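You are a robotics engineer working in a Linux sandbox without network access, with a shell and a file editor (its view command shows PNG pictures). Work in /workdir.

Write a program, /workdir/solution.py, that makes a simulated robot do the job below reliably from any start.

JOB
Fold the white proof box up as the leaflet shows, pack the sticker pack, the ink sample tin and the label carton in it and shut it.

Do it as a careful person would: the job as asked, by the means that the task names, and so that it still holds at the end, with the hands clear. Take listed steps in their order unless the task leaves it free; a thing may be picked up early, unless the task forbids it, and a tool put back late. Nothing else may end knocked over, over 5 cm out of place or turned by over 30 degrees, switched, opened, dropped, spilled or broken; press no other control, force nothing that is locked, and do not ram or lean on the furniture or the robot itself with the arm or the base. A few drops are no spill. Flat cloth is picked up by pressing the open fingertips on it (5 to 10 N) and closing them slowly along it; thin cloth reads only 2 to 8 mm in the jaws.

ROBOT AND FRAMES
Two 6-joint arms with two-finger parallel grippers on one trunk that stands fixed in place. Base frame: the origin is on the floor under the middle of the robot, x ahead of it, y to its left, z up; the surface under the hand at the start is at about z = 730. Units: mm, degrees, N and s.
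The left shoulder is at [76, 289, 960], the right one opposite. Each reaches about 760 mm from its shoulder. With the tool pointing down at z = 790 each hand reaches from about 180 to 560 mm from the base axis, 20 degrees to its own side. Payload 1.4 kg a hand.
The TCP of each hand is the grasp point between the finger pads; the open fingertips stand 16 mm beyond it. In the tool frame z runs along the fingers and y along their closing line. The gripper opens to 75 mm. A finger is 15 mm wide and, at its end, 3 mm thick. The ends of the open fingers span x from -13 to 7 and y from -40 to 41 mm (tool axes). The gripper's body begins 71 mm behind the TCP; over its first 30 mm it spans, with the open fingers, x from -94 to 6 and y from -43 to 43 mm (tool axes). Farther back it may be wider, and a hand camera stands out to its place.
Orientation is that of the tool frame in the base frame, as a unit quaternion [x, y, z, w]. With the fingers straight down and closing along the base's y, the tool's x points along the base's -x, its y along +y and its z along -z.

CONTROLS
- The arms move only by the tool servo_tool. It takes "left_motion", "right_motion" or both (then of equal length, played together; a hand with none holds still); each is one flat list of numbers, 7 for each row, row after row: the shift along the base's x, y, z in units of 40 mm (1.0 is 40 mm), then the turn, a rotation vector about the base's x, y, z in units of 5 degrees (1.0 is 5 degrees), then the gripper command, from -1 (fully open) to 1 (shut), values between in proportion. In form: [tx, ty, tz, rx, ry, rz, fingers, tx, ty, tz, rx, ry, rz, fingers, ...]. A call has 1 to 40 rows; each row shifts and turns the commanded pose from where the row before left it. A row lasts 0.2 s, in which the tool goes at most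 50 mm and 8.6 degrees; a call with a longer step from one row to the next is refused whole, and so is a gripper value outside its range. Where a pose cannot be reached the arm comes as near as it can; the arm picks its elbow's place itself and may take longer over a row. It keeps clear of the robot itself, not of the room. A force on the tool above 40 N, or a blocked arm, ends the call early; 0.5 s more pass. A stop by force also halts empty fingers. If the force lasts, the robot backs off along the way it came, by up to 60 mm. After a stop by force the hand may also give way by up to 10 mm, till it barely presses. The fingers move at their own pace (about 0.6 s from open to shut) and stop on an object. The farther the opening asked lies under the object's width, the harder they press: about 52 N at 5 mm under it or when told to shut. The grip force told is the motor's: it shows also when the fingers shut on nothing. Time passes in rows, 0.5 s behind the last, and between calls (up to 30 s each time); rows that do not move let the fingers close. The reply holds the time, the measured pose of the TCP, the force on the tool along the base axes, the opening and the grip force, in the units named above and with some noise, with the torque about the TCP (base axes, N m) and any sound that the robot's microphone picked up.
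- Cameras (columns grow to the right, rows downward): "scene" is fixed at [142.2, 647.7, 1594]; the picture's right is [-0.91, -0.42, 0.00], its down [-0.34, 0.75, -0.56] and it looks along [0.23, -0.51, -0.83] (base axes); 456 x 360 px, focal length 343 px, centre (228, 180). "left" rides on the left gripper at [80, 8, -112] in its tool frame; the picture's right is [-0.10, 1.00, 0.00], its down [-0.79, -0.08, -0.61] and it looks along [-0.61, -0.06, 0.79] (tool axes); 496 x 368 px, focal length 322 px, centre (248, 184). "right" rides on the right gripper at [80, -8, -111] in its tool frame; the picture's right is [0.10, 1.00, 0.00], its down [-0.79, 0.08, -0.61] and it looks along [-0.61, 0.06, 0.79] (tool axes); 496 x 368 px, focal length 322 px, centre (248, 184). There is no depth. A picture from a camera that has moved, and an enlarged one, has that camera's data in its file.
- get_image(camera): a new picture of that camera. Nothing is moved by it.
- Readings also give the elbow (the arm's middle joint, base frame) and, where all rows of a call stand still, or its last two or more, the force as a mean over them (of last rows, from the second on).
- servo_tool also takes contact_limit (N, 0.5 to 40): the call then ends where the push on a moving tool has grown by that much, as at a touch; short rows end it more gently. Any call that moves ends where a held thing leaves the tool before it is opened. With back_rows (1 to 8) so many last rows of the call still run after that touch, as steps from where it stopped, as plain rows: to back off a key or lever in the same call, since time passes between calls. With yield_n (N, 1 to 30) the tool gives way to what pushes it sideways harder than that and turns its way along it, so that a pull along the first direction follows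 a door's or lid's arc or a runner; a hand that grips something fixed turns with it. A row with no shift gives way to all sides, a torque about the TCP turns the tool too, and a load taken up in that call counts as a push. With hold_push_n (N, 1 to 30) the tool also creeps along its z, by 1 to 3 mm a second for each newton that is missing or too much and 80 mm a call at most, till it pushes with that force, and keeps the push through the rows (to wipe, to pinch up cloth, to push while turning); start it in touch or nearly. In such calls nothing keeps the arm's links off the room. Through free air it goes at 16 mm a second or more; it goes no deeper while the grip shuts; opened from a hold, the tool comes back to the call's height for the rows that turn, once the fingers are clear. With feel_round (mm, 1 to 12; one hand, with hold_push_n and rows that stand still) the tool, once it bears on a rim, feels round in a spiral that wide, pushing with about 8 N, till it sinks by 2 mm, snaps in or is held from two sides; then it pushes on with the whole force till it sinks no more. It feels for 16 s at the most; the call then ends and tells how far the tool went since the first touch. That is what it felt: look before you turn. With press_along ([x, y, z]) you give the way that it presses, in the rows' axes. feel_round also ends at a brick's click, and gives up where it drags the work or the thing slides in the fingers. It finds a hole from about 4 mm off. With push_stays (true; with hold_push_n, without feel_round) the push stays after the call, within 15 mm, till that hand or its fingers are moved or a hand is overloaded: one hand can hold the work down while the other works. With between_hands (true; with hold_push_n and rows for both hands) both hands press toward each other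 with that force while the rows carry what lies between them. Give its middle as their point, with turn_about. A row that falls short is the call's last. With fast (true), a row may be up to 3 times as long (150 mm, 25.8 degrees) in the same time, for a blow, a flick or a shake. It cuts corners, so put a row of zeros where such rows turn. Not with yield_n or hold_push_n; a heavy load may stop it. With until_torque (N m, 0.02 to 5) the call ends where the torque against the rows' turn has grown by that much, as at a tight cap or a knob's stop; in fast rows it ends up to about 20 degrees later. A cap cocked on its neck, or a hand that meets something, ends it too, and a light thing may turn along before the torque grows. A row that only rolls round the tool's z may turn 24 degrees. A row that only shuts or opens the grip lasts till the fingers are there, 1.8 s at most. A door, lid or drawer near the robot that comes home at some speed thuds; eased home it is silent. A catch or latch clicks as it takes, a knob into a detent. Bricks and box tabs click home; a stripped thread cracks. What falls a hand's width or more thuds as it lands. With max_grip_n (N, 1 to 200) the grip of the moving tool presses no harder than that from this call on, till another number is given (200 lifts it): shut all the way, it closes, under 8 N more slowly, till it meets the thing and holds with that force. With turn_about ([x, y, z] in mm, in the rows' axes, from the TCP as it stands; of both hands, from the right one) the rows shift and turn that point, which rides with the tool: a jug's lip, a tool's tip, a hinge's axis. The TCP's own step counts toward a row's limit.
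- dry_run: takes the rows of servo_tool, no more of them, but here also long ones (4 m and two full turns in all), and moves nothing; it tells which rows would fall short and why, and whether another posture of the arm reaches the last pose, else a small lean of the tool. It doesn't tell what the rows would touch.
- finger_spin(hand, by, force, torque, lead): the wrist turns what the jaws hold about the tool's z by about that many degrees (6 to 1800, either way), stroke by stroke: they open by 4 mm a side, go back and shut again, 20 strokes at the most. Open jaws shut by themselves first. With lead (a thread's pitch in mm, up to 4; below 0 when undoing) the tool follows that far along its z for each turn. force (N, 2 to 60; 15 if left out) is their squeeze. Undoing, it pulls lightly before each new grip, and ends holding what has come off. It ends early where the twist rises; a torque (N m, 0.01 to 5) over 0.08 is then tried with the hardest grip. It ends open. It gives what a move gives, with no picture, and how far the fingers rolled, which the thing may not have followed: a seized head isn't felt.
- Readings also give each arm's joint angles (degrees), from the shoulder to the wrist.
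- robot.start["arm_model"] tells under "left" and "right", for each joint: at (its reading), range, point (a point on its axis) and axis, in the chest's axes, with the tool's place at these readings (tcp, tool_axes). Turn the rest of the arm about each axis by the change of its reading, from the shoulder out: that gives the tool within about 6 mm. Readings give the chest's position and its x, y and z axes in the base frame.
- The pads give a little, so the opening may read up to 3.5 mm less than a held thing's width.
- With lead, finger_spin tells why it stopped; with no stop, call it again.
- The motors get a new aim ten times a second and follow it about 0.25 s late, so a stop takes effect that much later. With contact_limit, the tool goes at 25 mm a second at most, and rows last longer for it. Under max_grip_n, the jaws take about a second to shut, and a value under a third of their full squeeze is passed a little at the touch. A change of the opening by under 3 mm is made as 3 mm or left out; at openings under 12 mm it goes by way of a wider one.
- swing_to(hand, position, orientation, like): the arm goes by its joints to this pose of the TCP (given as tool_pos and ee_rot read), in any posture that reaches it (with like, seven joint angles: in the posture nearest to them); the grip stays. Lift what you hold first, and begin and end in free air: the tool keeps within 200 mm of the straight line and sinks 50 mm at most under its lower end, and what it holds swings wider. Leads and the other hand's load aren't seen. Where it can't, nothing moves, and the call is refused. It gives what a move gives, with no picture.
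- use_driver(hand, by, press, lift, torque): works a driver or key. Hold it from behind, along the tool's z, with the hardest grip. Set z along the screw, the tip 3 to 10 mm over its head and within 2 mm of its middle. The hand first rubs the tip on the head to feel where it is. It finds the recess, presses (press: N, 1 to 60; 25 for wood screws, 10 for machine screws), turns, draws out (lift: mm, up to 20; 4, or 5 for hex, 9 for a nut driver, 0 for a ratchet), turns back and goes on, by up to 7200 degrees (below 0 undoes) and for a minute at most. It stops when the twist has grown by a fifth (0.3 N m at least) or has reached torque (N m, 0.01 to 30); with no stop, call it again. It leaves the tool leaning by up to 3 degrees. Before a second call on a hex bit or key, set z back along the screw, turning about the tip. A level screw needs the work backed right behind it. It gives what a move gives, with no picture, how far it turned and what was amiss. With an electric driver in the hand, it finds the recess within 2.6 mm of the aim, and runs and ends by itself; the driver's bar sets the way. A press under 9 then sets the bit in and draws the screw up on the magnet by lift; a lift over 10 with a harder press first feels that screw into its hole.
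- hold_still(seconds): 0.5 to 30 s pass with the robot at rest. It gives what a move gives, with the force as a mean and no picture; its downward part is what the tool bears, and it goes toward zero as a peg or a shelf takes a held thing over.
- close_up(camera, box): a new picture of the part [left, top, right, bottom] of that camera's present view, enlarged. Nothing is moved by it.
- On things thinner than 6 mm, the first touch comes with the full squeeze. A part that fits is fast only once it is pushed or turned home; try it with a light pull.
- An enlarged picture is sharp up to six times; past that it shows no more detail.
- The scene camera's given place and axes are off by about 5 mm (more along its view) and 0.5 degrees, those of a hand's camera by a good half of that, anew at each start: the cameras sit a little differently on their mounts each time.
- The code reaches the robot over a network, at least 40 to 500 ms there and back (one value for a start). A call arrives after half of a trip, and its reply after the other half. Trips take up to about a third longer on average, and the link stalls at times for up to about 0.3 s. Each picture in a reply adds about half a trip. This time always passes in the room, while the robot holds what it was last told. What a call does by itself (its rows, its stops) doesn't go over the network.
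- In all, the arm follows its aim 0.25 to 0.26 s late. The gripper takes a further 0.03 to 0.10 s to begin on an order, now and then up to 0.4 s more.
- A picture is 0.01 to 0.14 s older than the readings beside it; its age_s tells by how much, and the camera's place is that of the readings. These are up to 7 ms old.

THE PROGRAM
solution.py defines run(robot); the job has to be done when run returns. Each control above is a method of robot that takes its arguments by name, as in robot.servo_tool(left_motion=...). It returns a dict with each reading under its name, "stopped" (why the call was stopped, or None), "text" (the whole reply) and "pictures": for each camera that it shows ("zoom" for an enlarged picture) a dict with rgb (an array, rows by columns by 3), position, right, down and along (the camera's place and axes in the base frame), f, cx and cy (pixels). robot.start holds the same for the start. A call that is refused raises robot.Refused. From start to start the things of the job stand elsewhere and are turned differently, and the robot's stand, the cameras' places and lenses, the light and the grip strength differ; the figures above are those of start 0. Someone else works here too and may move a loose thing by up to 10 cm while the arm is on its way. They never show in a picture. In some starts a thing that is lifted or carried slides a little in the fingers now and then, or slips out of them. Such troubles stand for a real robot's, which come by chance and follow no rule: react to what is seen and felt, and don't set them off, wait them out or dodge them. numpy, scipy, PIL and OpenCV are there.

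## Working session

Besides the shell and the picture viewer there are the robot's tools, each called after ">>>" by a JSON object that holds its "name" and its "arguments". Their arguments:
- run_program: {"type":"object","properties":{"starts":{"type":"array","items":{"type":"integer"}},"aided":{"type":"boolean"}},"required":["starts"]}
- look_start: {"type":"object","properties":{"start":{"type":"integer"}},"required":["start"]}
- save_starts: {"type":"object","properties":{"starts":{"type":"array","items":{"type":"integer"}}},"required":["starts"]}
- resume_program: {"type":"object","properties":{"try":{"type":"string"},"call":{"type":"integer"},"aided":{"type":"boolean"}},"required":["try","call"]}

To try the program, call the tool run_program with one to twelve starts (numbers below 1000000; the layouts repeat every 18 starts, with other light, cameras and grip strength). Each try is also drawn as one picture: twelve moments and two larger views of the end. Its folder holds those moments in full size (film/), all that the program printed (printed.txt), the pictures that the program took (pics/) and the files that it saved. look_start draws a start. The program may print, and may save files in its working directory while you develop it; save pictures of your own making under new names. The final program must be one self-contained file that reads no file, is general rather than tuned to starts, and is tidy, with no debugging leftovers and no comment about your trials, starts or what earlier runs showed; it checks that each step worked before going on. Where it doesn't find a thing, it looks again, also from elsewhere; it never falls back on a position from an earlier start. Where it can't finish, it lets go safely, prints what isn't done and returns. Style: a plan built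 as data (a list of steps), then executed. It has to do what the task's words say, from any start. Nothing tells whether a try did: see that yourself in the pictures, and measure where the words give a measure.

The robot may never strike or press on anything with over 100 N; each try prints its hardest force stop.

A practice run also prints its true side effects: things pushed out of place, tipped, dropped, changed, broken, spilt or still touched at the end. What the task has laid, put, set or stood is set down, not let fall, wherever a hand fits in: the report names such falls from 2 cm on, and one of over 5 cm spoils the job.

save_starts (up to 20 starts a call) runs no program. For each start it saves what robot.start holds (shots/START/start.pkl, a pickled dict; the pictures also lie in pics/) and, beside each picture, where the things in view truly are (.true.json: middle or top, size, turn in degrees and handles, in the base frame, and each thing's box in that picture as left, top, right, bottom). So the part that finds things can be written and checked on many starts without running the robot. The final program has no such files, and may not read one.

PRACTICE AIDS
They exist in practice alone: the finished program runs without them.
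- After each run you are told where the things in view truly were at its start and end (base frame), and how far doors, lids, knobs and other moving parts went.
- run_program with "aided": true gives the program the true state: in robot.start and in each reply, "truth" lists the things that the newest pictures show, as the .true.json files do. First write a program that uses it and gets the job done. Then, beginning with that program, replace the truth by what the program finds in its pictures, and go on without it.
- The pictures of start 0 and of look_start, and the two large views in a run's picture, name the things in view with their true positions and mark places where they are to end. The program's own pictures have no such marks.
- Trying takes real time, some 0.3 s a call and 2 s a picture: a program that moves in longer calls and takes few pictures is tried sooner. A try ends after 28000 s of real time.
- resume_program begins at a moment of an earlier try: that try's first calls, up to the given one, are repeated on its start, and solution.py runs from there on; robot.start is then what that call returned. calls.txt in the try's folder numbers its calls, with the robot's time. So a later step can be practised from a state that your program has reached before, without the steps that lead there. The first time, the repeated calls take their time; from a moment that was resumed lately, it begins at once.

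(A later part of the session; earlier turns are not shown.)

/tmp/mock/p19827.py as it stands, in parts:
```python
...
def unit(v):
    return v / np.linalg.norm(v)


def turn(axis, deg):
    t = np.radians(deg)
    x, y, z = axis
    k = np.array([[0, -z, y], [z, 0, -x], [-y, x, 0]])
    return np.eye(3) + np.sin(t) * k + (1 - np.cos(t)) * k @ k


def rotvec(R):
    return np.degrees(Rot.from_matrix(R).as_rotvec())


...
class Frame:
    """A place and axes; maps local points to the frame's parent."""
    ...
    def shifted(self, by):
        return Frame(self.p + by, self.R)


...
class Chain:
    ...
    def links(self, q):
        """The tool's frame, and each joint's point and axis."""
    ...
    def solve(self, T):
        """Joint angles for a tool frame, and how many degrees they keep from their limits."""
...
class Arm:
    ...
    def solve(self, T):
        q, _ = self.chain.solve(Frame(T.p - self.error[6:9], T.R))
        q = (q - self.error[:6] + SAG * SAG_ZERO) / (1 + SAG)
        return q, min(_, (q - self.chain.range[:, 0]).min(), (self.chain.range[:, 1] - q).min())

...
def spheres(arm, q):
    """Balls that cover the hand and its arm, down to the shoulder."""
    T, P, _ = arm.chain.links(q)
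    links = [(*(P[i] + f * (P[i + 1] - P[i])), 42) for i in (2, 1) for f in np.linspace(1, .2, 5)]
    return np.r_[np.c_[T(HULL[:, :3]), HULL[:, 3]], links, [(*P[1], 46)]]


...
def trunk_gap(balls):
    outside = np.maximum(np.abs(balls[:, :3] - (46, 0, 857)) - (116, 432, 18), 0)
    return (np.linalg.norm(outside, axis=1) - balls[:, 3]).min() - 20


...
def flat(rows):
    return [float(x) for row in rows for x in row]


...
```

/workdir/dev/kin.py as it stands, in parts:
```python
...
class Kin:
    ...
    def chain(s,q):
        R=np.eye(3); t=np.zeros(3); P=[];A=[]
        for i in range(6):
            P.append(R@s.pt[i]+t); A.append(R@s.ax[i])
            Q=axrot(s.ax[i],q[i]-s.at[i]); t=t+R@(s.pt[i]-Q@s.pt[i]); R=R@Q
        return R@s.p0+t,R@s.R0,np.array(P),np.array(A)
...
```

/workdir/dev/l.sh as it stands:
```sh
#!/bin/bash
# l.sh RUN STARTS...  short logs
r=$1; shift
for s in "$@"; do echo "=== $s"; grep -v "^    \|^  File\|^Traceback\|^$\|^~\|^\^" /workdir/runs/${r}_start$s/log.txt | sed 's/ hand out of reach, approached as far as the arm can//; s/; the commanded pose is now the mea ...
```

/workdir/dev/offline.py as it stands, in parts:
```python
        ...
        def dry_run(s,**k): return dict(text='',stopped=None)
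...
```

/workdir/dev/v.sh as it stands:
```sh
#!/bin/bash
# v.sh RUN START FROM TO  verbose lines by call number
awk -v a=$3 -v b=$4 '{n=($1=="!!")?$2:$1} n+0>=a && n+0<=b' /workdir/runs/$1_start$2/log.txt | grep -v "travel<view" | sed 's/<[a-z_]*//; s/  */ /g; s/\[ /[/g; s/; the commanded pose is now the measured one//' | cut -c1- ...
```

```bash
cd /workdir && dev/v.sh 095 3 398 408; dev/v.sh 095 9 430 437; for s in 0 1 2 5 7 8 12 14 16; do N=45 W=150 dev/l.sh 095 $s | grep -v "^== \|^ roll_ear" | head -40 | cut -c1-130; done | head -230
```

```text
 398 travel l [99.7 -121.1 63.8] miss [0.3 -1.9 2.3] w 30.1 F [-3. -1. 0.] dq [0.2 -0.5 0.3 -0.3 -0.1 -0.5]
 399 settle l [98.3 -119.9 61.2] miss [-1. -0.8 -0.4] w 30.1 F [-1. 0. 2.] dq [0.1 -0.1 0.2 0. 0. 0.2]
 400 roll_ear l [96. -119.9 26.4] miss [0.4 -0.8 0.7] w 30.1 F [3. 0. 1.] dq [0.1 0. -0.3 0.3 0. 0.3]
 401 roll_ear l [93.5 -119.3 22.4] miss [-2.2 -0.2 -3.3] w 0.0 F [1. 0. 0.] dq [0.1 0.2 0.3 -0.2 0.2 0.3]
 402 roll_ear l [70.2 -53.2 25.4] miss [-2.4 1.2 -2.7] w 0.0 F [-2. 1. 0.] dq [-0.1 0.3 0.3 -0.1 0.2 0.5]
 404 roll_ear l [61.1 -89.2 78.8] miss [-3.2 1.4 -0.5] w 23.9 F [-1. -1. -1.] dq [-0.2 0.2 -0.1 0.7 0.1 -0. ]
 405 let_go r [-32. -273. -70.7] miss [-2.3 -4.7 -1.4] w 0.0 F [-1. -1. 1.] dq [0.1 -0. 0.4 0.4 -0.2 -0.1]
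 !! 406 let_go right hand out of reach, approached as far as the arm can: row 1 (row 1: the arm would meet the robot's body; short by 5.0 mm and 0.0 d
 406 let_go r [-34.7 -277.1 -54.4] miss [0. 0. 0.] w 0.0 F [2. 1. 0.] dq [0. 0. 0. 0. 0. 0.]
 !! 407 let_go right hand out of reach, approached as far as the arm can: row 1 (row 1: the arm would meet the robot's body; short by 19.0 mm and 1.0 
 407 let_go r [-34.9 -278.2 -54.4] miss [0. 0. 0.] w 0.0 F [1. 2. -2.] dq [0. 0. 0. 0. 0. 0.]
 !! 408 settle right hand out of reach, approached as far as the arm can: row 3 (row 3: the arm would meet the robot's body; short by 3.0 mm and 0.0 d
 408 settle r [-35.2 -279.3 -55.6] miss [0. 0. 0.] w 0.0 F [1. 3. -3.] dq [0. 0. 0. 0. 0. 0.]
 431 travel l [-161.5 153.6 154.6] miss [3. 2.1 0.6] w 0.0 F [2. 2. 1.] dq [0.3 0.7 -1. 0.3 0.3 0.4]
 433 travel r [-60.5 -111.1 17.7] miss [-0.5 0.9 -0.5] w 0.0 F [1. 2. 2.] dq [0. 0.2 -0.2 -0.1 -0.1 0.1]
 434 hold r [-69. -186.9 -58.2] miss [-8.9 -74.9 -63.5] w 0.0 F [-0. -1. -1.] dq [0.4 3.7 3.7 8.1 -0.1 0.2]
 !! 436 travel heard: thud
 436 travel l [109. -116.9 58.1] miss [5.4 1.8 -2.9] w 30.0 F [3. 1. 0.] dq [-0.3 1.9 -2.8 1.1 -0.2 -0.8]
 437 settle l [98.5 -118.3 49.7] miss [-5.1 0.4 -11.4] w 30.0 F [6. 1. -0.] dq [-0.2 1.2 0.7 -0.6 -0.2 0.1]
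=== 0
blank [352.7 162.4 31.9] [343.9 165.9 32. ] edge 208.0 pics 28
 p28 [351. 162.5 31.7] e[0. 0. 0.] s0.97
 ratchet[0,1,52] p30 [353.9 164.6 32.3] e[1.4 1.5 0.4] s0.97 RS=11(11)
 ratchet[0,1,52] p32 [353.4 164.2 32.3] e[1.3 1.4 0.4] s0.88 RS=36(37)
 ratchet[0,1,52] p34 [353.2 164.2 32.4] e[0.9 1.2 0.4] s0.91 RS=52(52)
 roll[0,1,148] p36 [354.2 163.8 32.3] e[1.1 1.7 0.2] s0.74 RS=88(88) RFE=-1(-13) RBE=-1(-13)
 route ratchet 3/3 [354.2 163.8 32.3] -> [380. 200. 30.] 1s
 carry[1,0,1,0] p37 [378.5 196.5 30.5] e[0.6 0.7 0.2] s0.86 RFE=-1(-13) RBE=-0(-13)
 ratchet[20,-1,52] p39 [379.2 195.3 30.5] e[1.9 0.4 0.4] s0.83 LS=10(10) RFE=-3(-13) RBE=0(-13)
 ratchet[20,-1,52] p41 [378.6 195. 30.4] e[1.6 0.5 0.4] s0.81 LS=33(33) RFE=-3(-13) RBE=1(-13)
 ratchet[20,-1,52] p43 [376.4 193.2 30.2] e[1.5 0.3 0.4] s0.77 LS=52(51) RFE=-3(-13) RBE=0(-13)
 roll[40,-1,140] p45 [373.4 190.7 29.7] e[2.2 0.2 0.5] s0.79 LS=83(82) RFE=-3(-13) RBE=1(-13)
 lay[0,-1] p47 [373.7 190.9 29.6] e[2.1 0.5 0.4] s0.79 RFE=-3(-13) RBE=1(-13)
 route roll_ear 4/4 [373.7 190.9 29.6] -> [380. 200. 0.] 3s
 carry[1,0,1,0] p48 [378.3 197.8 0.6] e[0.2 0. 0.2] s0.78 RFE=-3(-13) RBE=1(-13)
 ratchet[-15,-1,46] p58 [378.4 199.8 1.1] e[2.1 0.1 0.2] s0.74 IW=20(22)
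 route roll_front 2/2 [378.4 199.8 1.1] -> [400. 200. 0.] 0s
 carry[1,0,-1,0] p59 [399.2 199.5 0.6] e[0.5 1.2 0.2] s0.85
 !! 486 settle<roll_front stopped in row 1 (right hand): the held thing left the tool
 !! 490 roll_front<lock_front stopped in row 4 (right hand): the held thing left the tool
 glance p60 s0.56 n66 by [-1.6 9.8 2. ] e[-0.5 11.6 1.9]
PRINT Once more, since the box is not to be made out
 press_top[270,-10,20] p66 [392.1 97.9 19.1] e[0.1 1. 0.1] s0.70 LS=90(82) FW=51(52) IW=18(77) LFE=91(85)
 !! 568 settle<roll_front stopped in row 1 (right hand): the force on the tool passed its limit at 42 N
 glance p67 s0.58 n68 by [ -7. -16.7 1.7] e[ 5.1 3.5 -0.9]
PRINT Once more, since the box is not to be made out
PRINT Once more, since the box is not to be made out
prog.Trouble: the box is not to be made out
end 714 t1498
=== 1
 carry[1,0,1,0] p47 [337.6 176.5 -14.8] e[1.1 1. 0.4] s0.92
 !! 291 lay<fold_up stopped in row 26 (left hand): the held thing left the tool
 lay[40,-1] p49 [312.7 187.1 -15.7] e[1.6 2. 0.5] s0.91
 route ratchet 3/3 [312.7 187.1 -15.7] -> [400. 200. -15.] 13s
 carry[1,0,1,0] p50 [397.3 196. -15. ] e[-0.1 1.2 0.4] s0.92
 ratchet[0,1,46] p52 [394.1 196.3 -15.2] e[-0.3 -0.2 0.1] s0.95
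 ratchet[-20,1,46] p54 [391.7 197.7 -15.1] e[-0.1 -0.3 -0. ] s0.93
 ratchet[-40,1,46] p56 [388.9 200.1 -14.7] e[-0.6 0.1 0.1] s0.90
 !! 361 ratchet<fold_up left: row 8 (row 8: the arm would meet the robot's body; short by 4.0 mm and 1.0 degrees)
 ratchet[0,1,52] p58 [386.1 201.1 -14.7] e[-0.5 0.1 0.1] s0.92
 ratchet[-20,1,52] p60 [383.2 200.2 -14.5] e[-0.9 -2.2 0.1] s0.84
 ratchet[-40,1,52] p62 [380.9 204.8 -14.2] e[-0. 0.2 0. ] s0.91
 ratchet[-20,1,52] p64 [376.6 202.5 -14. ] e[-1.1 -4. -0. ] s0.84
 route ratchet 3/3 [376.6 202.5 -14. ] -> [400. 200. -15.] 2s
 carry[1,0,-1,0] p65 [401. 204.3 -14.3] e[-0.7 1.2 0.3] s0.92
 ratchet[20,1,46] p67 [399. 204. -14.5] e[-0.2 -0.4 0.1] s0.96
 ratchet[-20,1,40] p69 [395.9 206.1 -14.4] e[ 0.1 -0.4 0.1] s0.97
 ratchet[-40,1,40] p71 [392.4 207.9 -14.2] e[-0.1 -0.7 0.1] s0.98
 !! 491 ratchet<fold_up left: row 9 (row 9: the arm would meet the robot's body; short by 5.0 mm and 1.0 degrees)
 ratchet[20,1,52] p73 [391.2 208.1 -14.4] e[-0.1 -0.5 0. ] s0.89 LS=29(29)
 ratchet[20,1,52] p75 [389.3 209.2 -14.1] e[-0.6 0.1 0.2] s0.85 LS=43(42) LW=4(0)
 ratchet[20,1,52] p77 [388.1 209.9 -14.2] e[-0.4 0.1 0.1] s0.83 LS=49(48) LW=5(0)
 !! 548 roll<fold_up the left forearm leant on something, up to 8 N
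 !! 549 wait<roll the left forearm leant on something, up to 9 N
 !! 550 roll<fold_up the left forearm leant on something, up to 10 N
 roll[-20,1,140] p79 [378.2 211.3 -14.3] e[-0.6 -0.1 0.2] s0.90 LS=83(82) LW=5(0)
 route roll_ear 4/4 [378.2 211.3 -14.3] -> [400. 220. -7.5] 1s
 carry[0,0,1,0] p80 [395.3 219.3 -8.2] e[-0.5 -0.7 0.1] s0.89
 ratchet[-15,-1,46] p90 [398.5 225.6 -9. ] e[1.4 0.1 0.3] s0.76 IW=21(21)
 !! 715 roll_front<lock_front stopped in row 2 (right hand): the held thing left the tool
PRINT Once more, since the inner wall has not come down
PRINT Once more, since the box is not to be made out
PRINT Once more, since the box is not to be made out
prog.Trouble: the box is not to be made out
end 786 t1497
=== 2
 hold[-60,-168,210,0] p110 [396.2 161.5 -14.9] e[-1.7 0.7 0.2] s0.82
 route roll_ear 1/1 [396.2 161.5 -14.9] -> [360. 160. -15.] 0s
 carry[1,0,1,0] p111 [363. 162. -15.1] e[-0.8 1. 0.1] s0.85
 why turn_ears<attempt [ 1. 10. 84.] ik,room,trunk,other [ 1. 42.9 31.5 -1.9] [5 1 3 4]
PRINT Once more, since the left hand does not reach
 hold[-60,-112,210,0] p113 [363. 163.8 -15.2] e[-1.4 1.2 0.2] s0.80
 route roll_ear 1/1 [363. 163.8 -15.2] -> [360. 200. -15.] 0s
 carry[1,0,1,0] p114 [360.1 194.9 -14.9] e[-1.1 0.2 0.1] s0.84
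 !! 907 let_go<turn_ears right: row 2 (row 2: the arm would meet the other arm; short by 15.0 mm and 0.0 degrees)
 !! 908 let_go<turn_ears right: row 2 (row 2: the arm would meet the other arm; short by 20.0 mm and 0.0 degrees)
 !! 910 settle<let_go right: row 1 (row 1: the arm would meet the other arm; short by 30.0 mm and 0.0 degrees)
 !! 933 ratchet<fold_up stopped in row 7 (left hand): the held thing left the tool
 ratchet[0,-1,40] p118 [366.8 197.8 -15. ] e[-1.2 0.9 0.3] s0.76 RFE=85(84)
 ratchet[-15,-1,46] p120 [392.9 206.9 -22.1] e[-1.6 0.9 0.3] s0.71 IW=7(9)
 ratchet[-15,-1,40] p122 [405.5 217. -23.7] e[-1.2 1.2 0.1] s0.81 IW=20(21)
 route roll_front 2/2 [405.5 217. -23.7] -> [420. 220. -15.] 0s
 carry[0,0,1,0] p123 [418.8 221.4 -15.1] e[-2.5 0. -0.1] s0.83
PRINT Once more, since the inner wall has not come down
 roll_front[20,1] p126 [387.1 236.4 -17. ] e[-1.4 -0.1 -0.2] s0.67 LS=90(80) FW=49(52) WT=57(15) IW=41(78) RFE=88(84)
 route roll_front 2/2 [387.1 236.4 -17. ] -> [380. 240. 7.5] 1s
 carry[0,0,-1,0] p127 [376.9 242.5 7.6] e[-1.5 1. 0.5] s0.62 LS=91(80) WT=56(15) IW=40(77)
 !! 1085 settle<travel stopped in row 1 (right hand): the arm was blocked
 !! 1092 settle<roll_front stopped in row 1 (right hand): the arm was blocked
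 !! 1103 settle<roll_front stopped in row 1 (right hand): the arm was blocked (hand on something outside)
 !! 1146 roll_front<lock_front stopped in row 3 (right hand): the held thing left the tool
 !! 1155 roll_front<lock_front stopped in row 3 (right hand): the held thing left the tool
 !! 1164 roll_front<lock_front stopped in row 3 (right hand): the held thing left the tool
 !! 1173 roll_front<lock_front stopped in row 3 (right hand): the held thing left the tool
 glance p128 s0.31 n52 by [-6.9 -3. 0.8] e[ 3.6 -29. 1.3]
 press_top[270,-20,20] p130 [358.8 267.7 5.8] e[-1.7 0.2 0.6] s0.62 LS=91(72) RS=87(86) FW=25(12) WT=90(11) IW=90(77) LFE=90(64) R
PRINT Once more, since the tabs have not clicked home
 press_top[270,-20,20] p132 [357.8 267.4 5.4] e[-2.6 0. -0.3] s0.64 LS=94(72) FW=8(12) IW=-0(77) LFE=92(64) RFE=86(84)
 route ratchet 0/1 ratchet [357.8 267.4 5.4] -> None 2s
PRINT Once more, since there is no place on the table where the hands reach the box
 press_top[270,-20,20] p134 [356.9 268. 5.6] e[-3.5 0.5 -0.1] s0.63 LS=95(72) IW=3(77) LFE=92(64)
 route ratchet 0/1 ratchet [356.9 268. 5.6] -> None 2s
 1811, in attempt
prog.Trouble: there is no place on the table where the hands reach the box
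end 1234 t2133
=== 5
 route roll_ear 4/4 [369.9 178.2 -23.5] -> [400. 180. -15.] 2s
 carry[1,0,1,0] p49 [399.3 183.4 -15.4] e[0.6 0.6 0.1] s0.75 RBE=1(-13)
 !! 397 let_go<turn_ears right: row 3 (row 3: the arm would meet the other arm; short by 8.0 mm and 0.0 degrees)
 !! 398 let_go<turn_ears right: row 1 (row 1: the arm would meet the other arm; short by 7.0 mm and 0.0 degrees)
 !! 399 settle<let_go right: row 3 (row 3: the arm would meet the other arm; short by 8.0 mm and 0.0 degrees)
 !! 400 settle<let_go right: row 4 (row 4: the arm would meet the other arm; short by 8.0 mm and 0.0 degrees)
 why peer<look [280.5 0. -5. -20. ] ik,room,trunk,other [43.6 96. 35.9 46.8] [0 0 0 0]
PRINT Once more, since the left hand does not reach
 !! 408 let_go<leave right: row 2 (row 2: the arm would meet the other arm; short by 14.0 mm and 0.0 degrees)
 !! 409 let_go<leave right: row 3 (row 3: the arm would meet the other arm; short by 22.0 mm and 0.0 degrees)
 !! 410 settle<let_go right: row 9 (row 9: the arm would meet the other arm; short by 5.0 mm and 0.0 degrees)
 !! 411 settle<let_go right: row 9 (row 9: the arm would meet the other arm; short by 9.0 mm and 0.0 degrees)
 !! 412 settle<let_go right: row 11 (row 11: the arm would meet the other arm; short by 9.0 mm and 0.0 degrees)
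 !! 413 travel<park left: row 1 (row 1: the arm would meet the other arm; short by 8.0 mm and 1.0 degrees)
 !! 416 travel<park left: row 1 (row 1: the arm would meet the other arm; short by 5.0 mm and 1.0 degrees)
 !! 419 travel<park left: row 1 (row 1: the arm would meet the other arm; short by 7.0 mm and 2.0 degrees)
 !! 422 travel<park left: row 1 (row 1: the arm would meet the other arm; short by 9.0 mm and 2.0 degrees)
 ratchet[-15,-1,46] p59 [403.1 181.2 -16.3] e[ 2.5 -1.4 -0.1] s0.72 IW=23(22) RFE=86(85)
 route roll_front 2/2 [403.1 181.2 -16.3] -> [440. 180. -15.] 0s
 carry[0,0,1,0] p60 [437.6 178.7 -15.8] e[ 2.2 -1.1 -0.4] s0.82
PRINT Once more, since the inner wall has not come down
 roll_front[20,-1] p62 [413.3 191.1 -17.7] e[ 1.8 0.5 -0.3] s0.69 LS=93(84) FW=50(52) WT=57(21) IW=50(81) LFE=90(85) LBE=77(80)
 route roll_front 2/2 [413.3 191.1 -17.7] -> [440. 220. -15.] 0s
 carry[0,0,1,0] p63 [436.3 217.8 -15.6] e[-1.4 -0.8 0. ] s0.66 LS=88(84) WT=57(21) IW=50(81) LFE=90(85)
 !! 551 settle<travel stopped in row 1 (right hand): the arm was blocked (hand on something outside)
 !! 560 settle<roll_front stopped in row 1 (right hand): the arm was blocked (hand on something outside)
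 why lock_front<attempt [300. -10. 20.] ik,room,trunk,other [ 4.7 49.3 31.6 10. ] [0 1 3 3]
PRINT Once more, since the left hand does not reach
 roll_front[30,-1] p66 [435.6 219.1 -15.9] e[-2.1 0.5 -0.3] s0.68 LS=83(79) RS=87(88) FW=26(19) WT=54(21) IW=43(80) LFE=92(54)
 route roll_front 2/2 [435.6 219.1 -15.9] -> [440. 200. 7.5] 1s
 carry[0,0,-1,0] p67 [436.6 201.1 7.4] e[-1. 0.5 -0. ] s0.68 FW=26(14) WT=53(21) IW=42(80) LFE=94(54)
 glance p68 s0.41 n44 by [ 5.5 -3.7 -0.4] e[ 4.4 -3.1 -0.4]
PRINT Once more, since the box is not to be made out
prog.Trouble: the box is not to be made out
end 791 t1382
=== 7
 ratchet[0,-1,46] p73 [396.6 135. -0.6] e[-1.8 1.3 -0.2] s0.82 LW=42(41)
 !! 634 ratchet<fold_up stopped in row 4 (left hand): the held thing left the tool
 ratchet[0,-1,46] p75 [398.5 137. -1.2] e[-1.9 1.6 -0.4] s0.80
 !! 650 ratchet<fold_up stopped in row 1 (left hand): the held thing left the tool
 ratchet[0,-1,40] p77 [401.3 138.2 -1.7] e[-2.1 1.4 -0.3] s0.81
 ratchet[0,1,40] p79 [400.2 137.5 -1.8] e[-3.3 0.4 -0.7] s0.81 LW=63(62)
 roll[0,-1,131] p81 [391.6 138.1 -2.3] e[-1.9 1. -0.2] s0.77 LW=78(76)
 lay[0,-1] p83 [392.2 137.6 -2.5] e[-1.4 0.8 -0.3] s0.80
 lay[0,-1] p85 [392.7 137.8 -2.7] e[-1. 1.6 -0.3] s0.83 LW=82(81)
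 lay[0,-1] p87 [392.8 136. -3.2] e[-0.9 0.1 -0.3] s0.82 LW=86(86)
 ratchet[0,-1,52] p89 [389.8 136.9 -3.1] e[-2.8 0.7 -0.4] s0.93 WT=87(80) RW=7(6)
 !! 763 ratchet<fold_up stopped in row 15 (left hand): the arm was blocked (hand on something outside)
 ratchet[0,-1,52] p91 [386.8 136.4 -2.4] e[-1.9 1.3 -0.5] s0.93 WT=87(80) RW=29(26)
 !! 785 ratchet<fold_up stopped in row 15 (left hand): the held thing left the tool
 ratchet[0,-1,52] p93 [382.2 135.2 -1. ] e[-3.4 0.8 -0.4] s0.84 WT=87(80) RW=54(60)
 roll[0,-1,152] p95 [387.1 137.3 -0.7] e[-2.6 -0.1 -0.4] s0.87 WT=87(80) RW=90(91)
 ratchet[20,1,52] p97 [386.6 138.9 -0.7] e[-2.8 0.9 -0.4] s0.86 WT=87(80) FL=28(28)
 ratchet[20,1,52] p99 [386.4 139.3 -0.8] e[-3. 1.3 -0.4] s0.86 WT=87(80) FL=65(65)
 lift_lid[-1,0] p101 [391.3 138.1 -1. ] e[ 2.7 1.1 -0.5] s0.84 FW=98(90) WT=87(80) IW=88(100) BW=9 FL=58(65)
 swing_lid[40] p103 [390.1 133.6 -1.9] e[ 2.5 -1.3 -0.4] s0.73 FW=99(90) WT=87(80) IW=88(100) FL=64(65) RFE=87(90)
PRINT Once more, since the sticker pack is not in the box
 transfer[180,-30,0,0] p119 [390.7 134.8 -1.9] e[ 3.2 -0.2 -0.3] s0.75 FW=98(90) WT=87(80) IW=88(100)
 route transfer 6/6 [390.7 134.8 -1.9] -> [400. 100. 0.] 2s
 carry[0,0,-1,0] p121 [397.1 101.1 0.1] e[ 0.5 0.1 -0.3] s0.70 WT=88(80)
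 why pack<attempt [ 0. 30. -8. 180.] ik,room,trunk,other [ 2.1 13.9 3.5 7.4] [0 3 3 2]
PRINT Once more, since the right hand does not reach
 carry[0,0,-1,0] p123 [399.5 100.9 -0.2] e[ 2.9 -0. -0.6] s0.72 FW=99(90) WT=88(80) IW=90(100) RFE=85(90)
 route transfer 6/6 [399.5 100.9 -0.2] -> [360. 100. 0.] 2s
 carry[1,0,1,0] p125 [365.2 105.2 0.2] e[ 0.6 1.2 -0.2] s0.66 FW=99(90) WT=88(80) IW=90(100)
 why pack<attempt [ 0. 30. 8. 180.] ik,room,trunk,other [ 5.6 14.3 -12.2 -8.2] [0 3 3 2]
PRINT Once more, since the right hand does not reach
 carry[1,0,1,0] p127 [367.3 105. -0.1] e[ 2.7 1. -0.6] s0.74 FW=99(90) WT=89(80) IW=90(100) RFE=84(90)
 route transfer 6/6 [367.3 105. -0.1] -> [340. 140. 0.] 3s
 carry[1,-25,1,0] p129 [340.3 139.7 0.3] e[-0.3 -0.3 -0.1] s0.67 FW=99(90) WT=89(80) IW=90(100)
 why pack<attempt [ 0. 20. 8. 180.] ik,room,trunk,other [ 8.9 20.7 -8.5 -13.5] [2 3 3 2]
n attempt
prog.OutOfReach: the right hand does not reach
end 1032 t2129
=== 8
 !! 149 anchor<ratchet stopped (left hand): the held thing left the tool
 ratchet[0,-1,52] p29 [385.9 279.6 2.7] e[ 2.2 -1.5 -0.2] s0.97 RS=28(29)
 ratchet[0,-1,52] p31 [382.2 279.3 2.9] e[ 2.7 -1.7 -0.2] s0.90 RS=54(52)
 roll[0,-1,148] p33 [397.7 283.1 3.3] e[ 2.8 -1.1 -0.1] s0.80 RS=90(89) RFE=-1(-14) RBE=0(-15)
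 ratchet[0,1,46] p35 [396.4 283.5 2.9] e[ 1.8 -0.5 -0.2] s0.83 LS=25(26) RFE=-2(-14) RBE=0(-15)
 ratchet[0,1,46] p37 [403.2 284.9 3.1] e[ 1.3 -0.2 -0.1] s0.79 LS=48(48) RBE=-1(-15)
 roll[0,1,131] p39 [401.1 283.6 3.6] e[ 2. -0.4 -0.1] s0.78 LS=75(75) RFE=-3(-14) RBE=-1(-15)
 lay[0,1] p41 [403.1 283.6 3.7] e[ 2.3 -0.7 -0. ] s0.86 RBE=-1(-15)
 !! 281 lay<fold_up stopped in row 29 (left hand): the held thing left the tool
 lay[0,1] p43 [418.7 284.8 4.4] e[ 2.7 -1. -0.1] s0.89 RBE=-1(-15)
 !! 300 lay<fold_up stopped in row 26 (left hand): the held thing left the tool
 lay[0,1] p45 [435.8 287.3 5.7] e[ 3. -1.3 -0.1] s0.91 RBE=-0(-15)
 route roll_ear 4/4 [435.8 287.3 5.7] -> [420. 280. 0.] 1s
 carry[0,0,1,0] p46 [417.3 282.7 0.1] e[ 0.2 -0.7 -0.2] s0.71 RFE=-2(-14) RBE=-0(-15)
 !! 399 let_go<turn_ears right: row 4 (row 4: the arm would meet the robot's body; short by 16.0 mm and 0.0 degrees)
 !! 401 settle<let_go right: row 1 (row 1: the arm would meet the robot's body; short by 12.0 mm and 0.0 degrees)
 !! 414 travel<park right: row 1 (row 1: the arm would meet the robot's body; short by 5.0 mm and 0.0 degrees)
 ratchet[-15,-1,46] p56 [432.7 290.9 -0.9] e[-0.7 -0.3 0.6] s0.78 IW=14(17) RFE=85(85)
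 ratchet[0,-1,33] p58 [433.5 290.9 -1.2] e[-1.2 -1.3 0.3] s0.78 IW=27(27)
 route roll_front 2/2 [433.5 290.9 -1.2] -> [420. 260. 7.5] 0s
 carry[0,0,1,0] p59 [419.6 260.3 7.2] e[-0.5 -1. 0. ] s0.78
 !! 511 roll_front<lock_front stopped in row 3 (right hand): the held thing left the tool
 !! 520 roll_front<lock_front stopped in row 3 (right hand): the held thing left the tool
PRINT Once more, since the inner wall has not come down
 roll_front[30,-1] p61 [400.6 271. 3.7] e[1.5 0.1 0.2] s0.64 LS=89(81) FW=47(52) WT=54(8) IW=42(83) LFE=92(85) RFE=92(87)
 route roll_front 2/2 [400.6 271. 3.7] -> [380. 280. 15.] 0s
 carry[0,0,-1,0] p62 [383.6 279.4 14.4] e[1.5 0.3 0. ] s0.64 LS=92(81) FW=47(51) WT=54(8) IW=41(83) LFE=92(85) RFE=91(86)
 !! 566 settle<travel stopped in row 1 (right hand): the arm was blocked (hand on something outside)
 !! 574 settle<roll_front stopped in row 1 (right hand): the arm was blocked (hand on something outside)
 !! 585 settle<roll_front stopped in row 1 (right hand): the arm was blocked (hand on something outside)
 glance p63 s0.40 n64 by [-7.9 8. 0.9] e[-3.5 10.3 1.9]
PRINT Once more, since the box is not to be made out
PRINT Once more, since the box is not to be made out
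prog.Trouble: the box is not to be made out
end 731 t1381
=== 12
 ratchet[20,1,52] p31 [428.5 153.9 34.6] e[-0.2 1.4 -0. ] s0.95 RS=11(12)
 ratchet[20,1,52] p33 [428.1 153.3 34.7] e[-0.3 1.6 0.1] s0.88 RS=36(36)
 !! 175 ratchet<fold_up stopped in row 7 (left hand): the force on the tool passed its limit at 40 N
 ratchet[0,1,52] p35 [428.8 153.6 34.9] e[-0.5 1.5 -0. ] s0.86 RS=53(52)
 roll[40,1,148] p37 [431.4 151.8 34.8] e[-0.2 0.9 -0.2] s0.71 RS=88(88) RFE=-1(-12) RBE=-0(-12)
 ratchet[-20,-1,46] p39 [432.1 151. 35. ] e[-0.3 -0.3 0.1] s0.89 LS=13(12) RFE=-2(-12) RBE=0(-12)
 ratchet[-20,-1,46] p41 [432.1 150.8 34.9] e[0.2 0.1 0.2] s0.87 LS=32(32) RFE=-3(-12) RBE=0(-12)
 ratchet[-20,-1,46] p43 [429.9 149.5 34.8] e[-0.6 -0.2 0.1] s0.80 LS=61(60) RFE=-3(-12) RBE=0(-12)
 roll[-40,-1,137] p45 [430.4 149. 35.4] e[ 0.2 -0.2 0.1] s0.73 LS=81(81) RFE=-3(-12) RBE=1(-12)
 lay[-20,-1] p47 [430.5 149.6 35.4] e[-0.5 0. 0.2] s0.75 RFE=-3(-12) RBE=1(-12)
 !! 307 lay<fold_up stopped in row 29 (left hand): the held thing left the tool
 lay[-20,-1] p49 [448.8 169.3 37.5] e[-0.1 -0. 0.1] s0.75 RBE=2(-12)
```

```bash
cd /workdir && cat build.py; cat dev/ed.py; grep -h "^    dry" runs/100_start12/log.txt runs/095_start7/log.txt | cut -c1-260 | sort | uniq | head -8; nproc; free -g | head -2
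```

```text
"""build.py            -> solution.py, self-contained
   build.py FILE       -> development stub that runs FILE's go(j, tap) on a snapshot of the sources"""
import glob,sys,os
code='\n\n'.join(open(f).read() for f in sorted(glob.glob('/workdir/src/[0-9]*.py')))
if len(sys.argv)==1:
    open('/workdir/solution.py','w').write(code)
else:
    os.makedirs('/workdir/dev/built',exist_ok=True)
    path='/workdir/dev/built/prog_%03d.py'%len(glob.glob('/workdir/dev/built/prog_*.py')); open(path,'w').write(code)
    open('/workdir/solution.py','w').write(f"import sys; sys.path.insert(0,'/workdir/dev')\nfrom harness import *\nP=load('{path}')\nfrom prog import *\n"+open(sys.argv[1]).read())
def sub(f,a,b,n=1):
    f=f if '/' in f else __import__('glob').glob(f'/workdir/src/{f}_*')[0]
    s=open(f).read(); assert s.count(a)>=1,(f,a); open(f,'w').write(s.replace(a,b) if n==0 else s.replace(a,b,n))
def between(f,a,b,new):
    """replace from the start of a up to (not including) b"""
    f=f if '/' in f else __import__('glob').glob(f'/workdir/src/{f}_*')[0]
    s=open(f).read(); i=s.index(a); k=len(s) if b is None else s.index(b,i+1); open(f,'w').write(s[:i]+new+s[k:])
    dry left hand would fall short: row 2 (row 2: the arm would meet the other arm; short by 25.0 mm and 2.0 degrees; another posture of the arm reaches the last pose)
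    dry left hand would fall short: row 2, 3, 4, 5 (row 2: the arm would meet the other arm; short by 135.0 mm and 23.0 degrees; another posture of the arm reaches the last pose)
    dry left hand would fall short: row 2, 3, 4, 5, 6 (row 2: the arm would meet the other arm; short by 135.0 mm and 23.0 degrees; another posture of the arm reaches the last po
    dry left hand would fall short: row 2, 3, 4, 5, 6, 10, 11 (row 2: the arm would meet the other arm; short by 135.0 mm and 23.0 degrees; no clear posture reaches the last pose
    dry left hand would fall short: row 2, 3, 4, 5, 9, 10 (row 2: the arm would meet the other arm; short by 135.0 mm and 23.0 degrees; no clear posture reaches the last pose fro
    dry left hand would fall short: row 7, 8 (row 7: the arm would meet the other arm; short by 32.0 mm and 4.0 degrees; no clear posture reaches the last pose from here; it does
    dry left hand would fall short: row 8, 9 (row 8: the arm would meet the other arm; short by 14.0 mm and 2.0 degrees; no clear posture reaches the last pose from here; it does
    dry right hand would fall short: row 5, 6 (row 5: joint 6 at its end (1 is at the shoulder); short by 242.0 mm and 91.0 degrees; another posture of the arm reaches the last p
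2
               total        used        free      shared  buff/cache   available
Mem:               3           0           3           0           0           3
```

```bash
cd /workdir && cat > dev/x_coll.py <<'EOF'
import pickle,time,os
def run(robot):
    rng=np.random.default_rng(int(abs(robot.start['left_tool_pos'][0]*10+robot.start['right_tool_pos'][1]*1000)))
    L,R=[Arm(robot.start,h) for h in('left','right')]
    def rpose(arm,lo,hi,lean=65):
        while 1:
            a=rng.uniform(0,360); Rr=turn(vec(cos(a),sin(a),0),rng.uniform(0,lean))@turn(Z,rng.uniform(0,360))@DOWN
            q,m=arm.chain.solve(Frame(rng.uniform(lo,hi),Rr))
            if m>3: return q
    def rows(arm,qs,g):
        out=[];last=arm.told
        for q in qs:
            T=arm.chain.links(q)[0]; out.append([*(T.p-last.p)/40,*rotvec(T.R@last.R.T)/5,g]); last=T
        return flat(out)
    out=[];t0=time.time()
    for i in range(700):
        kind=i%3
        g=rng.choice([-1.,1.],2)
        if kind<2:
            while 1:
                ql=rpose(L,(260,-60,735),(560,380,1000)); pl=L.chain.links(ql)[0].p
                if trunk_gap(spheres(L,ql)[:-2])<15: continue
                q1=rpose(R,pl-(140,260,60),pl+(140,-20,120))
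                if R.chain.links(q1)[0].p[2]<730 or trunk_gap(spheres(R,q1)[:-2])<15: continue
                A=spheres(L,ql)
                if gap(A,spheres(R,q1))>0: continue
                sg=np.sign(R.chain.axes[0][2]); d=np.r_[-sg,0,0,0,0,0]
                ks=[k for k in range(0,90,1) if gap(A,spheres(R,q1+k*d))>0]
                if not ks: continue
                k0=ks[0]; qs=[q1+(k0+k)*d for k in np.linspace(13,-13,34)]
                if min(trunk_gap(spheres(R,q)[:-2]) for q in qs[::8])<10 or np.abs(qs[0][0])>140: continue
                break
            QL=[L.q+f*(ql-L.q) for f in(0,0,0,.33,.66,1)]+[ql]*34; QR=[R.q+f*(qs[0]-R.q) for f in(.33,.66,1,1,1,1)]+qs
        else:
            arm,oth=(L,R) if i%2 else (R,L); s=1 if arm is L else -1
            while 1:
                q1=rpose(arm,(130,min(-150*s,560*s),720),(420,max(-150*s,560*s),960),80); T1=arm.chain.links(q1)[0]
                d=unit(vec(1,rng.uniform(-.5,.5),rng.uniform(0,1.3)))
                free=lambda q: min(trunk_gap(spheres(arm,q)[:-2]),gap(spheres(arm,q)[:len(HULL)],spheres(arm,q)[-5:]))
                if free(q1)>0: continue
                k0=next((k for k in range(0,200,10) if free(arm.chain.solve(T1.shifted(k*d))[0])>0),None)
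                if k0 is None: continue
                S=[arm.chain.solve(T1.shifted((k0+k)*d)) for k in np.linspace(80,-70,34)]
                if min(m for _,m in S[:22])>1: break
            qs=[q for q,_ in S]; qo=oth.chain.solve(Frame((250,-s*520,930),DOWN))[0]
            QA=[arm.q+f*(qs[0]-arm.q) for f in(0,0,.25,.5,.75,1)]+qs; QO=[oth.q+f*(qo-oth.q) for f in(.5,1,1,1,1,1)]+[qo]*34
            QL,QR=(QA,QO) if arm is L else (QO,QA)
        try: t=robot.dry_run(left_motion=rows(L,QL,g[0]),right_motion=rows(R,QR,g[1]))['text']
        except robot.Refused as e: t='refused '+str(e)
        out.append((kind,np.array(QL),np.array(QR),g,t))
        if i%50==49: pickle.dump((dict(robot.start,pictures={k:{a:b for a,b in v.items() if a!='rgb'} for k,v in robot.start['pictures'].items()}),out),open('coll.pkl','wb'))
        if time.time()-t0>420: break
    print(len(out),time.time()-t0)
EOF
python3 build.py dev/x_coll.py
```

```text
(no output)
```

>>> {"name": "run_program", "arguments": {"starts": [0,1,2]}}

```text
start 0: the program ran to its end; ended at 297 s after 700 calls; force stops 0; side effects: none; picture: runs/101_start0/film.png
truly, at the start (base frame, mm): white proof box middle [344.0, 166.0, 731.0], turned 32.0 degrees; sticker pack middle [461.0, -77.0, 749.0], turned -172.0 degrees; white proof box inside top [343.0, 167.0, 733.0], turned 32.0 degrees; ink sample tin middle [464.0, -165.0, 753.0], turned -175.0 degrees; label carton middle [480.0, -254.0, 752.0], turned -179.0 degrees; white proof box left front ear middle [305.0, 9.0, 731.0], turned to -0.0 degrees (shut 90.0, open 0.0); white proof box left side middle [245.0, 104.0, 731.0], turned to 0.0 degrees (shut 90.0, open 0.0); white proof box front wall middle [403.0, 71.0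, 731.0], turned to -0.0 degrees (shut 90.0, open 0.0); proofs board middle [469.0, -170.0, 737.0], turned -175.0 degrees; white proof box wall top middle [418.0, 47.0, 731.0], turned to -0.0 degrees (shut 90.0, open 0.0); white proof box inner wall middle [433.0, 23.0, 731.0], turned to -0.0 degrees (shut 90.0, open 0.0); white proof box left back ear middle [186.0, 198.0, 731.0], turned to 0.0 degrees (shut 90.0, open 0.0); white proof box back wall middle [285.0, 260.0, 731.0], turned to -0.0 degrees (shut 90.0, open 0.0); white proof box right front ear middle [502.0, 132.0, 731.0], turned to -0.0 degrees (shut 90.0, open 0.0); white proof box right side middle [443.0, 228.0, 731.0], turned to -0.0 degrees (shut 90.0, open 0.0); white proof box right back ear middle [384.0, 322.0, 731.0], turned to 0.0 degrees (shut 90.0, open 0.0)
truly, at the end (base frame, mm): white proof box middle [344.0, 166.0, 731.0], turned 32.0 degrees; sticker pack middle [461.0, -77.0, 749.0], turned -172.0 degrees; white proof box inside top [343.0, 167.0, 733.0], turned 32.0 degrees; ink sample tin middle [464.0, -165.0, 753.0], turned -175.0 degrees; label carton middle [480.0, -254.0, 752.0], turned -179.0 degrees; white proof box left front ear middle [305.0, 9.0, 731.0], turned to -0.0 degrees (shut 90.0, open 0.0); white proof box left side middle [245.0, 104.0, 731.0], turned to 0.0 degrees (shut 90.0, open 0.0); white proof box front wall middle [403.0, 71.0, 731.0], turned to -0.0 degrees (shut 90.0, open 0.0); proofs board middle [469.0, -170.0, 737.0], turned -175.0 degrees; white proof box wall top middle [418.0, 47.0, 731.0], turned to -0.0 degrees (shut 90.0, open 0.0); white proof box inner wall middle [433.0, 23.0, 731.0], turned to -0.0 degrees (shut 90.0, open 0.0);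 white proof box left back ear middle [186.0, 198.0, 731.0], turned to 0.0 degrees (shut 90.0, open 0.0); white proof box back wall middle [285.0, 260.0, 731.0], turned to -0.0 degrees (shut 90.0, open 0.0); white proof box right front ear middle [502.0, 132.0, 731.0], turned to -0.0 degrees (shut 90.0, open 0.0); white proof box right side middle [443.0, 228.0, 731.0], turned to -0.0 degrees (shut 90.0, open 0.0); white proof box right back ear middle [384.0, 322.0, 731.0], turned to 0.0 degrees (shut 90.0, open 0.0)
truly, parts that move: white proof box left front ear turns from 90 (shut) to 0 (open) degrees: -0 at the start, -0 to -0 on the way, -0 at the end; white proof box left side turns from 90 (shut) to 0 (open) degrees: 0 at the start, 0 to 0 on the way, 0 at the end; white proof box front wall turns from 90 (shut) to 0 (open) degrees: -0 at the start, -0 to -0 on the way, -0 at the end; white proof box wall top turns from 90 (shut) to 0 (open) degrees: -0 at the start, -0 to -0 on the way, -0 at the end; white proof box inner wall turns from 90 (shut) to 0 (open) degrees: -0 at the start, -0 to -0 on the way, -0 at the end; white proof box left back ear turns from 90 (shut) to 0 (open) degrees: 0 at the start, 0 to 0 on the way, 0 at the end; white proof box back wall turns from 90 (shut) to 0 (open) degrees: -0 at the start, -0 to -0 on the way, -0 at the end; white proof box right front ear turns from 90 (shut) to 0 (open) degrees: -0 at the start, -0 to -0 on the way, -0 at the end
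700 337.415390253067

start 1: the program ran to its end; ended at 101 s after 700 calls; force stops 0; side effects: none; picture: runs/101_start1/film.png
truly, at the start (base frame, mm): white proof box middle [367.0, 178.0, 731.0], turned -17.0 degrees; sticker pack middle [481.0, -272.0, 749.0], turned 86.0 degrees; white proof box inside top [368.0, 180.0, 733.0], turned -17.0 degrees; ink sample tin middle [394.0, -257.0, 753.0], turned 83.0 degrees; label carton middle [304.0, -255.0, 752.0], turned 79.0 degrees; white proof box front wall middle [335.0, 71.0, 731.0], turned to -0.0 degrees (shut 90.0, open 0.0); white proof box wall top middle [327.0, 44.0, 731.0], turned to -0.0 degrees (shut 90.0, open 0.0); proofs board middle [389.0, -261.0, 737.0], turned 83.0 degrees; white proof box inner wall middle [319.0, 17.0, 731.0], turned to -0.0 degrees (shut 90.0, open 0.0); white proof box left front ear middle [223.0, 104.0, 731.0], turned to -0.0 degrees (shut 90.0, open 0.0); white proof box left side middle [255.0, 211.0, 731.0], turned to 0.0 degrees (shut 90.0, open 0.0); white proof box right front ear middle [446.0, 37.0, 731.0], turned to -0.0 degrees (shut 90.0, open 0.0); white proof box right side middle [479.0, 145.0, 731.0], turned to 0.0 degrees (shut 90.0, open 0.0); white proof box back wall middle [399.0, 285.0, 731.0], turned to -0.0 degrees (shut 90.0, open 0.0); white proof box left back ear middle [287.0, 318.0, 731.0], turned to 0.0 degrees (shut 90.0, open 0.0); white proof box right back ear middle [511.0, 251.0, 731.0], turned to 0.0 degrees (shut 90.0, open 0.0)
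truly, at the end (base frame, mm): white proof box middle [367.0, 178.0, 731.0], turned -17.0 degrees; sticker pack middle [481.0, -272.0, 749.0], turned 86.0 degrees; white proof box inside top [368.0, 180.0, 733.0], turned -17.0 degrees; ink sample tin middle [394.0, -257.0, 753.0], turned 83.0 degrees; label carton middle [304.0, -255.0, 752.0], turned 79.0 degrees; white proof box front wall middle [335.0, 71.0, 731.0], turned to -0.0 degrees (shut 90.0, open 0.0); white proof box wall top middle [327.0, 44.0, 731.0], turned to -0.0 degrees (shut 90.0, open 0.0); proofs board middle [389.0, -261.0, 737.0], turned 83.0 degrees; white proof box inner wall middle [319.0, 17.0, 731.0], turned to -0.0 degrees (shut 90.0, open 0.0); white proof box left front ear middle [223.0, 104.0, 731.0], turned to -0.0 degrees (shut 90.0, open 0.0); white proof box left side middle [255.0, 211.0, 731.0], turned to 0.0 degrees (shut 90.0, open 0.0); white proof box right front ear middle [446.0, 37.0, 731.0], turned to -0.0 degrees (shut 90.0, open 0.0); white proof box right side middle [479.0, 145.0, 731.0], turned to 0.0 degrees (shut 90.0, open 0.0); white proof box back wall middle [399.0, 285.0, 731.0], turned to -0.0 degrees (shut 90.0, open 0.0); white proof box left back ear middle [287.0, 318.0, 731.0], turned to 0.0 degrees (shut 90.0, open 0.0); white proof box right back ear middle [511.0, 251.0, 731.0], turned to 0.0 degrees (shut 90.0, open 0.0)
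truly, parts that move: white proof box front wall turns from 90 (shut) to 0 (open) degrees: -0 at the start, -0 to -0 on the way, -0 at the end; white proof box wall top turns from 90 (shut) to 0 (open) degrees: -0 at the start, -0 to -0 on the way, -0 at the end; white proof box inner wall turns from 90 (shut) to 0 (open) degrees: -0 at the start, -0 to -0 on the way, -0 at the end; white proof box left front ear turns from 90 (shut) to 0 (open) degrees: -0 at the start, -0 to -0 on the way, -0 at the end; white proof box left side turns from 90 (shut) to 0 (open) degrees: 0 at the start, 0 to 0 on the way, 0 at the end; white proof box right front ear turns from 90 (shut) to 0 (open) degrees: -0 at the start, -0 to -0 on the way, -0 at the end; white proof box right side turns from 90 (shut) to 0 (open) degrees: 0 at the start, 0 to 0 on the way, 0 at the end; white proof box back wall turns from 90 (shut) to 0 (open) degrees: -0 at the start, -0 to -0 on the way, -0 at the end
700 248.82058835029602

start 2: the program ran to its end; ended at 87 s after 700 calls; force stops 0; side effects: none; picture: runs/101_start2/film.png
truly, at the start (base frame, mm): white proof box middle [322.0, 91.0, 731.0], turned -19.0 degrees; sticker pack middle [495.0, -217.0, 749.0], turned 105.0 degrees; white proof box inside top [323.0, 93.0, 733.0], turned -19.0 degrees; ink sample tin middle [408.0, -229.0, 753.0], turned 102.0 degrees; label carton middle [322.0, -256.0, 752.0], turned 98.0 degrees; white proof box back wall middle [360.0, 197.0, 731.0], turned to -0.0 degrees (shut 90.0, open 0.0); white proof box right side middle [432.0, 52.0, 731.0], turned to 0.0 degrees (shut 90.0, open 0.0); white proof box front wall middle [285.0, -14.0, 731.0], turned to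 -0.0 degrees (shut 90.0, open 0.0); white proof box left side middle [212.0, 130.0, 731.0], turned to 0.0 degrees (shut 90.0, open 0.0); white proof box wall top middle [276.0, -41.0, 731.0], turned to -0.0 degrees (shut 90.0, open 0.0); white proof box right back ear middle [469.0, 157.0, 731.0], turned to 0.0 degrees (shut 90.0, open 0.0); white proof box left back ear middle [250.0, 235.0, 731.0], turned to 0.0 degrees (shut 90.0, open 0.0); white proof box right front ear middle [395.0, -54.0, 731.0], turned to -0.0 degrees (shut 90.0, open 0.0); proofs board middle [404.0, -235.0, 737.0], turned 102.0 degrees; white proof box left front ear middle [175.0, 24.0, 731.0], turned to -0.0 degrees (shut 90.0, open 0.0); white proof box inner wall middle [266.0, -67.0, 731.0], turned to -0.0 degrees (shut 90.0, open 0.0)
truly, at the end (base frame, mm): white proof box middle [322.0, 91.0, 731.0], turned -19.0 degrees; sticker pack middle [495.0, -217.0, 749.0], turned 105.0 degrees; white proof box inside top [323.0, 93.0, 733.0], turned -19.0 degrees; ink sample tin middle [408.0, -229.0, 753.0], turned 102.0 degrees; label carton middle [322.0, -256.0, 752.0], turned 98.0 degrees; white proof box back wall middle [360.0, 197.0, 731.0], turned to -0.0 degrees (shut 90.0, open 0.0); white proof box right side middle [432.0, 52.0, 731.0], turned to 0.0 degrees (shut 90.0, open 0.0); white proof box front wall middle [285.0, -14.0, 731.0], turned to -0.0 degrees (shut 90.0, open 0.0); white proof box left side middle [212.0, 130.0, 731.0], turned to 0.0 degrees (shut 90.0, open 0.0); white proof box wall top middle [276.0, -41.0, 731.0], turned to -0.0 degrees (shut 90.0, open 0.0); white proof box right back ear middle [469.0, 157.0, 731.0], turned to 0.0 degrees (shut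 90.0, open 0.0); white proof box left back ear middle [250.0, 235.0, 731.0], turned to 0.0 degrees (shut 90.0, open 0.0); white proof box right front ear middle [395.0, -54.0, 731.0], turned to -0.0 degrees (shut 90.0, open 0.0); proofs board middle [404.0, -235.0, 737.0], turned 102.0 degrees; white proof box left front ear middle [175.0, 24.0, 731.0], turned to -0.0 degrees (shut 90.0, open 0.0); white proof box inner wall middle [266.0, -67.0, 731.0], turned to -0.0 degrees (shut 90.0, open 0.0)
truly, parts that move: white proof box back wall turns from 90 (shut) to 0 (open) degrees: -0 at the start, -0 to -0 on the way, -0 at the end; white proof box right side turns from 90 (shut) to 0 (open) degrees: 0 at the start, 0 to 0 on the way, 0 at the end; white proof box front wall turns from 90 (shut) to 0 (open) degrees: -0 at the start, -0 to -0 on the way, -0 at the end; white proof box left side turns from 90 (shut) to 0 (open) degrees: 0 at the start, 0 to 0 on the way, 0 at the end; white proof box wall top turns from 90 (shut) to 0 (open) degrees: -0 at the start, -0 to -0 on the way, -0 at the end; white proof box right back ear turns from 90 (shut) to 0 (open) degrees: 0 at the start, 0 to 0 on the way, 0 at the end; white proof box left back ear turns from 90 (shut) to 0 (open) degrees: 0 at the start, 0 to 0 on the way, 0 at the end; white proof box right front ear turns from 90 (shut) to 0 (open) degrees: -0 at the start, -0 to -0 on the way, -0 at the end
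700 241.19420313835144
```

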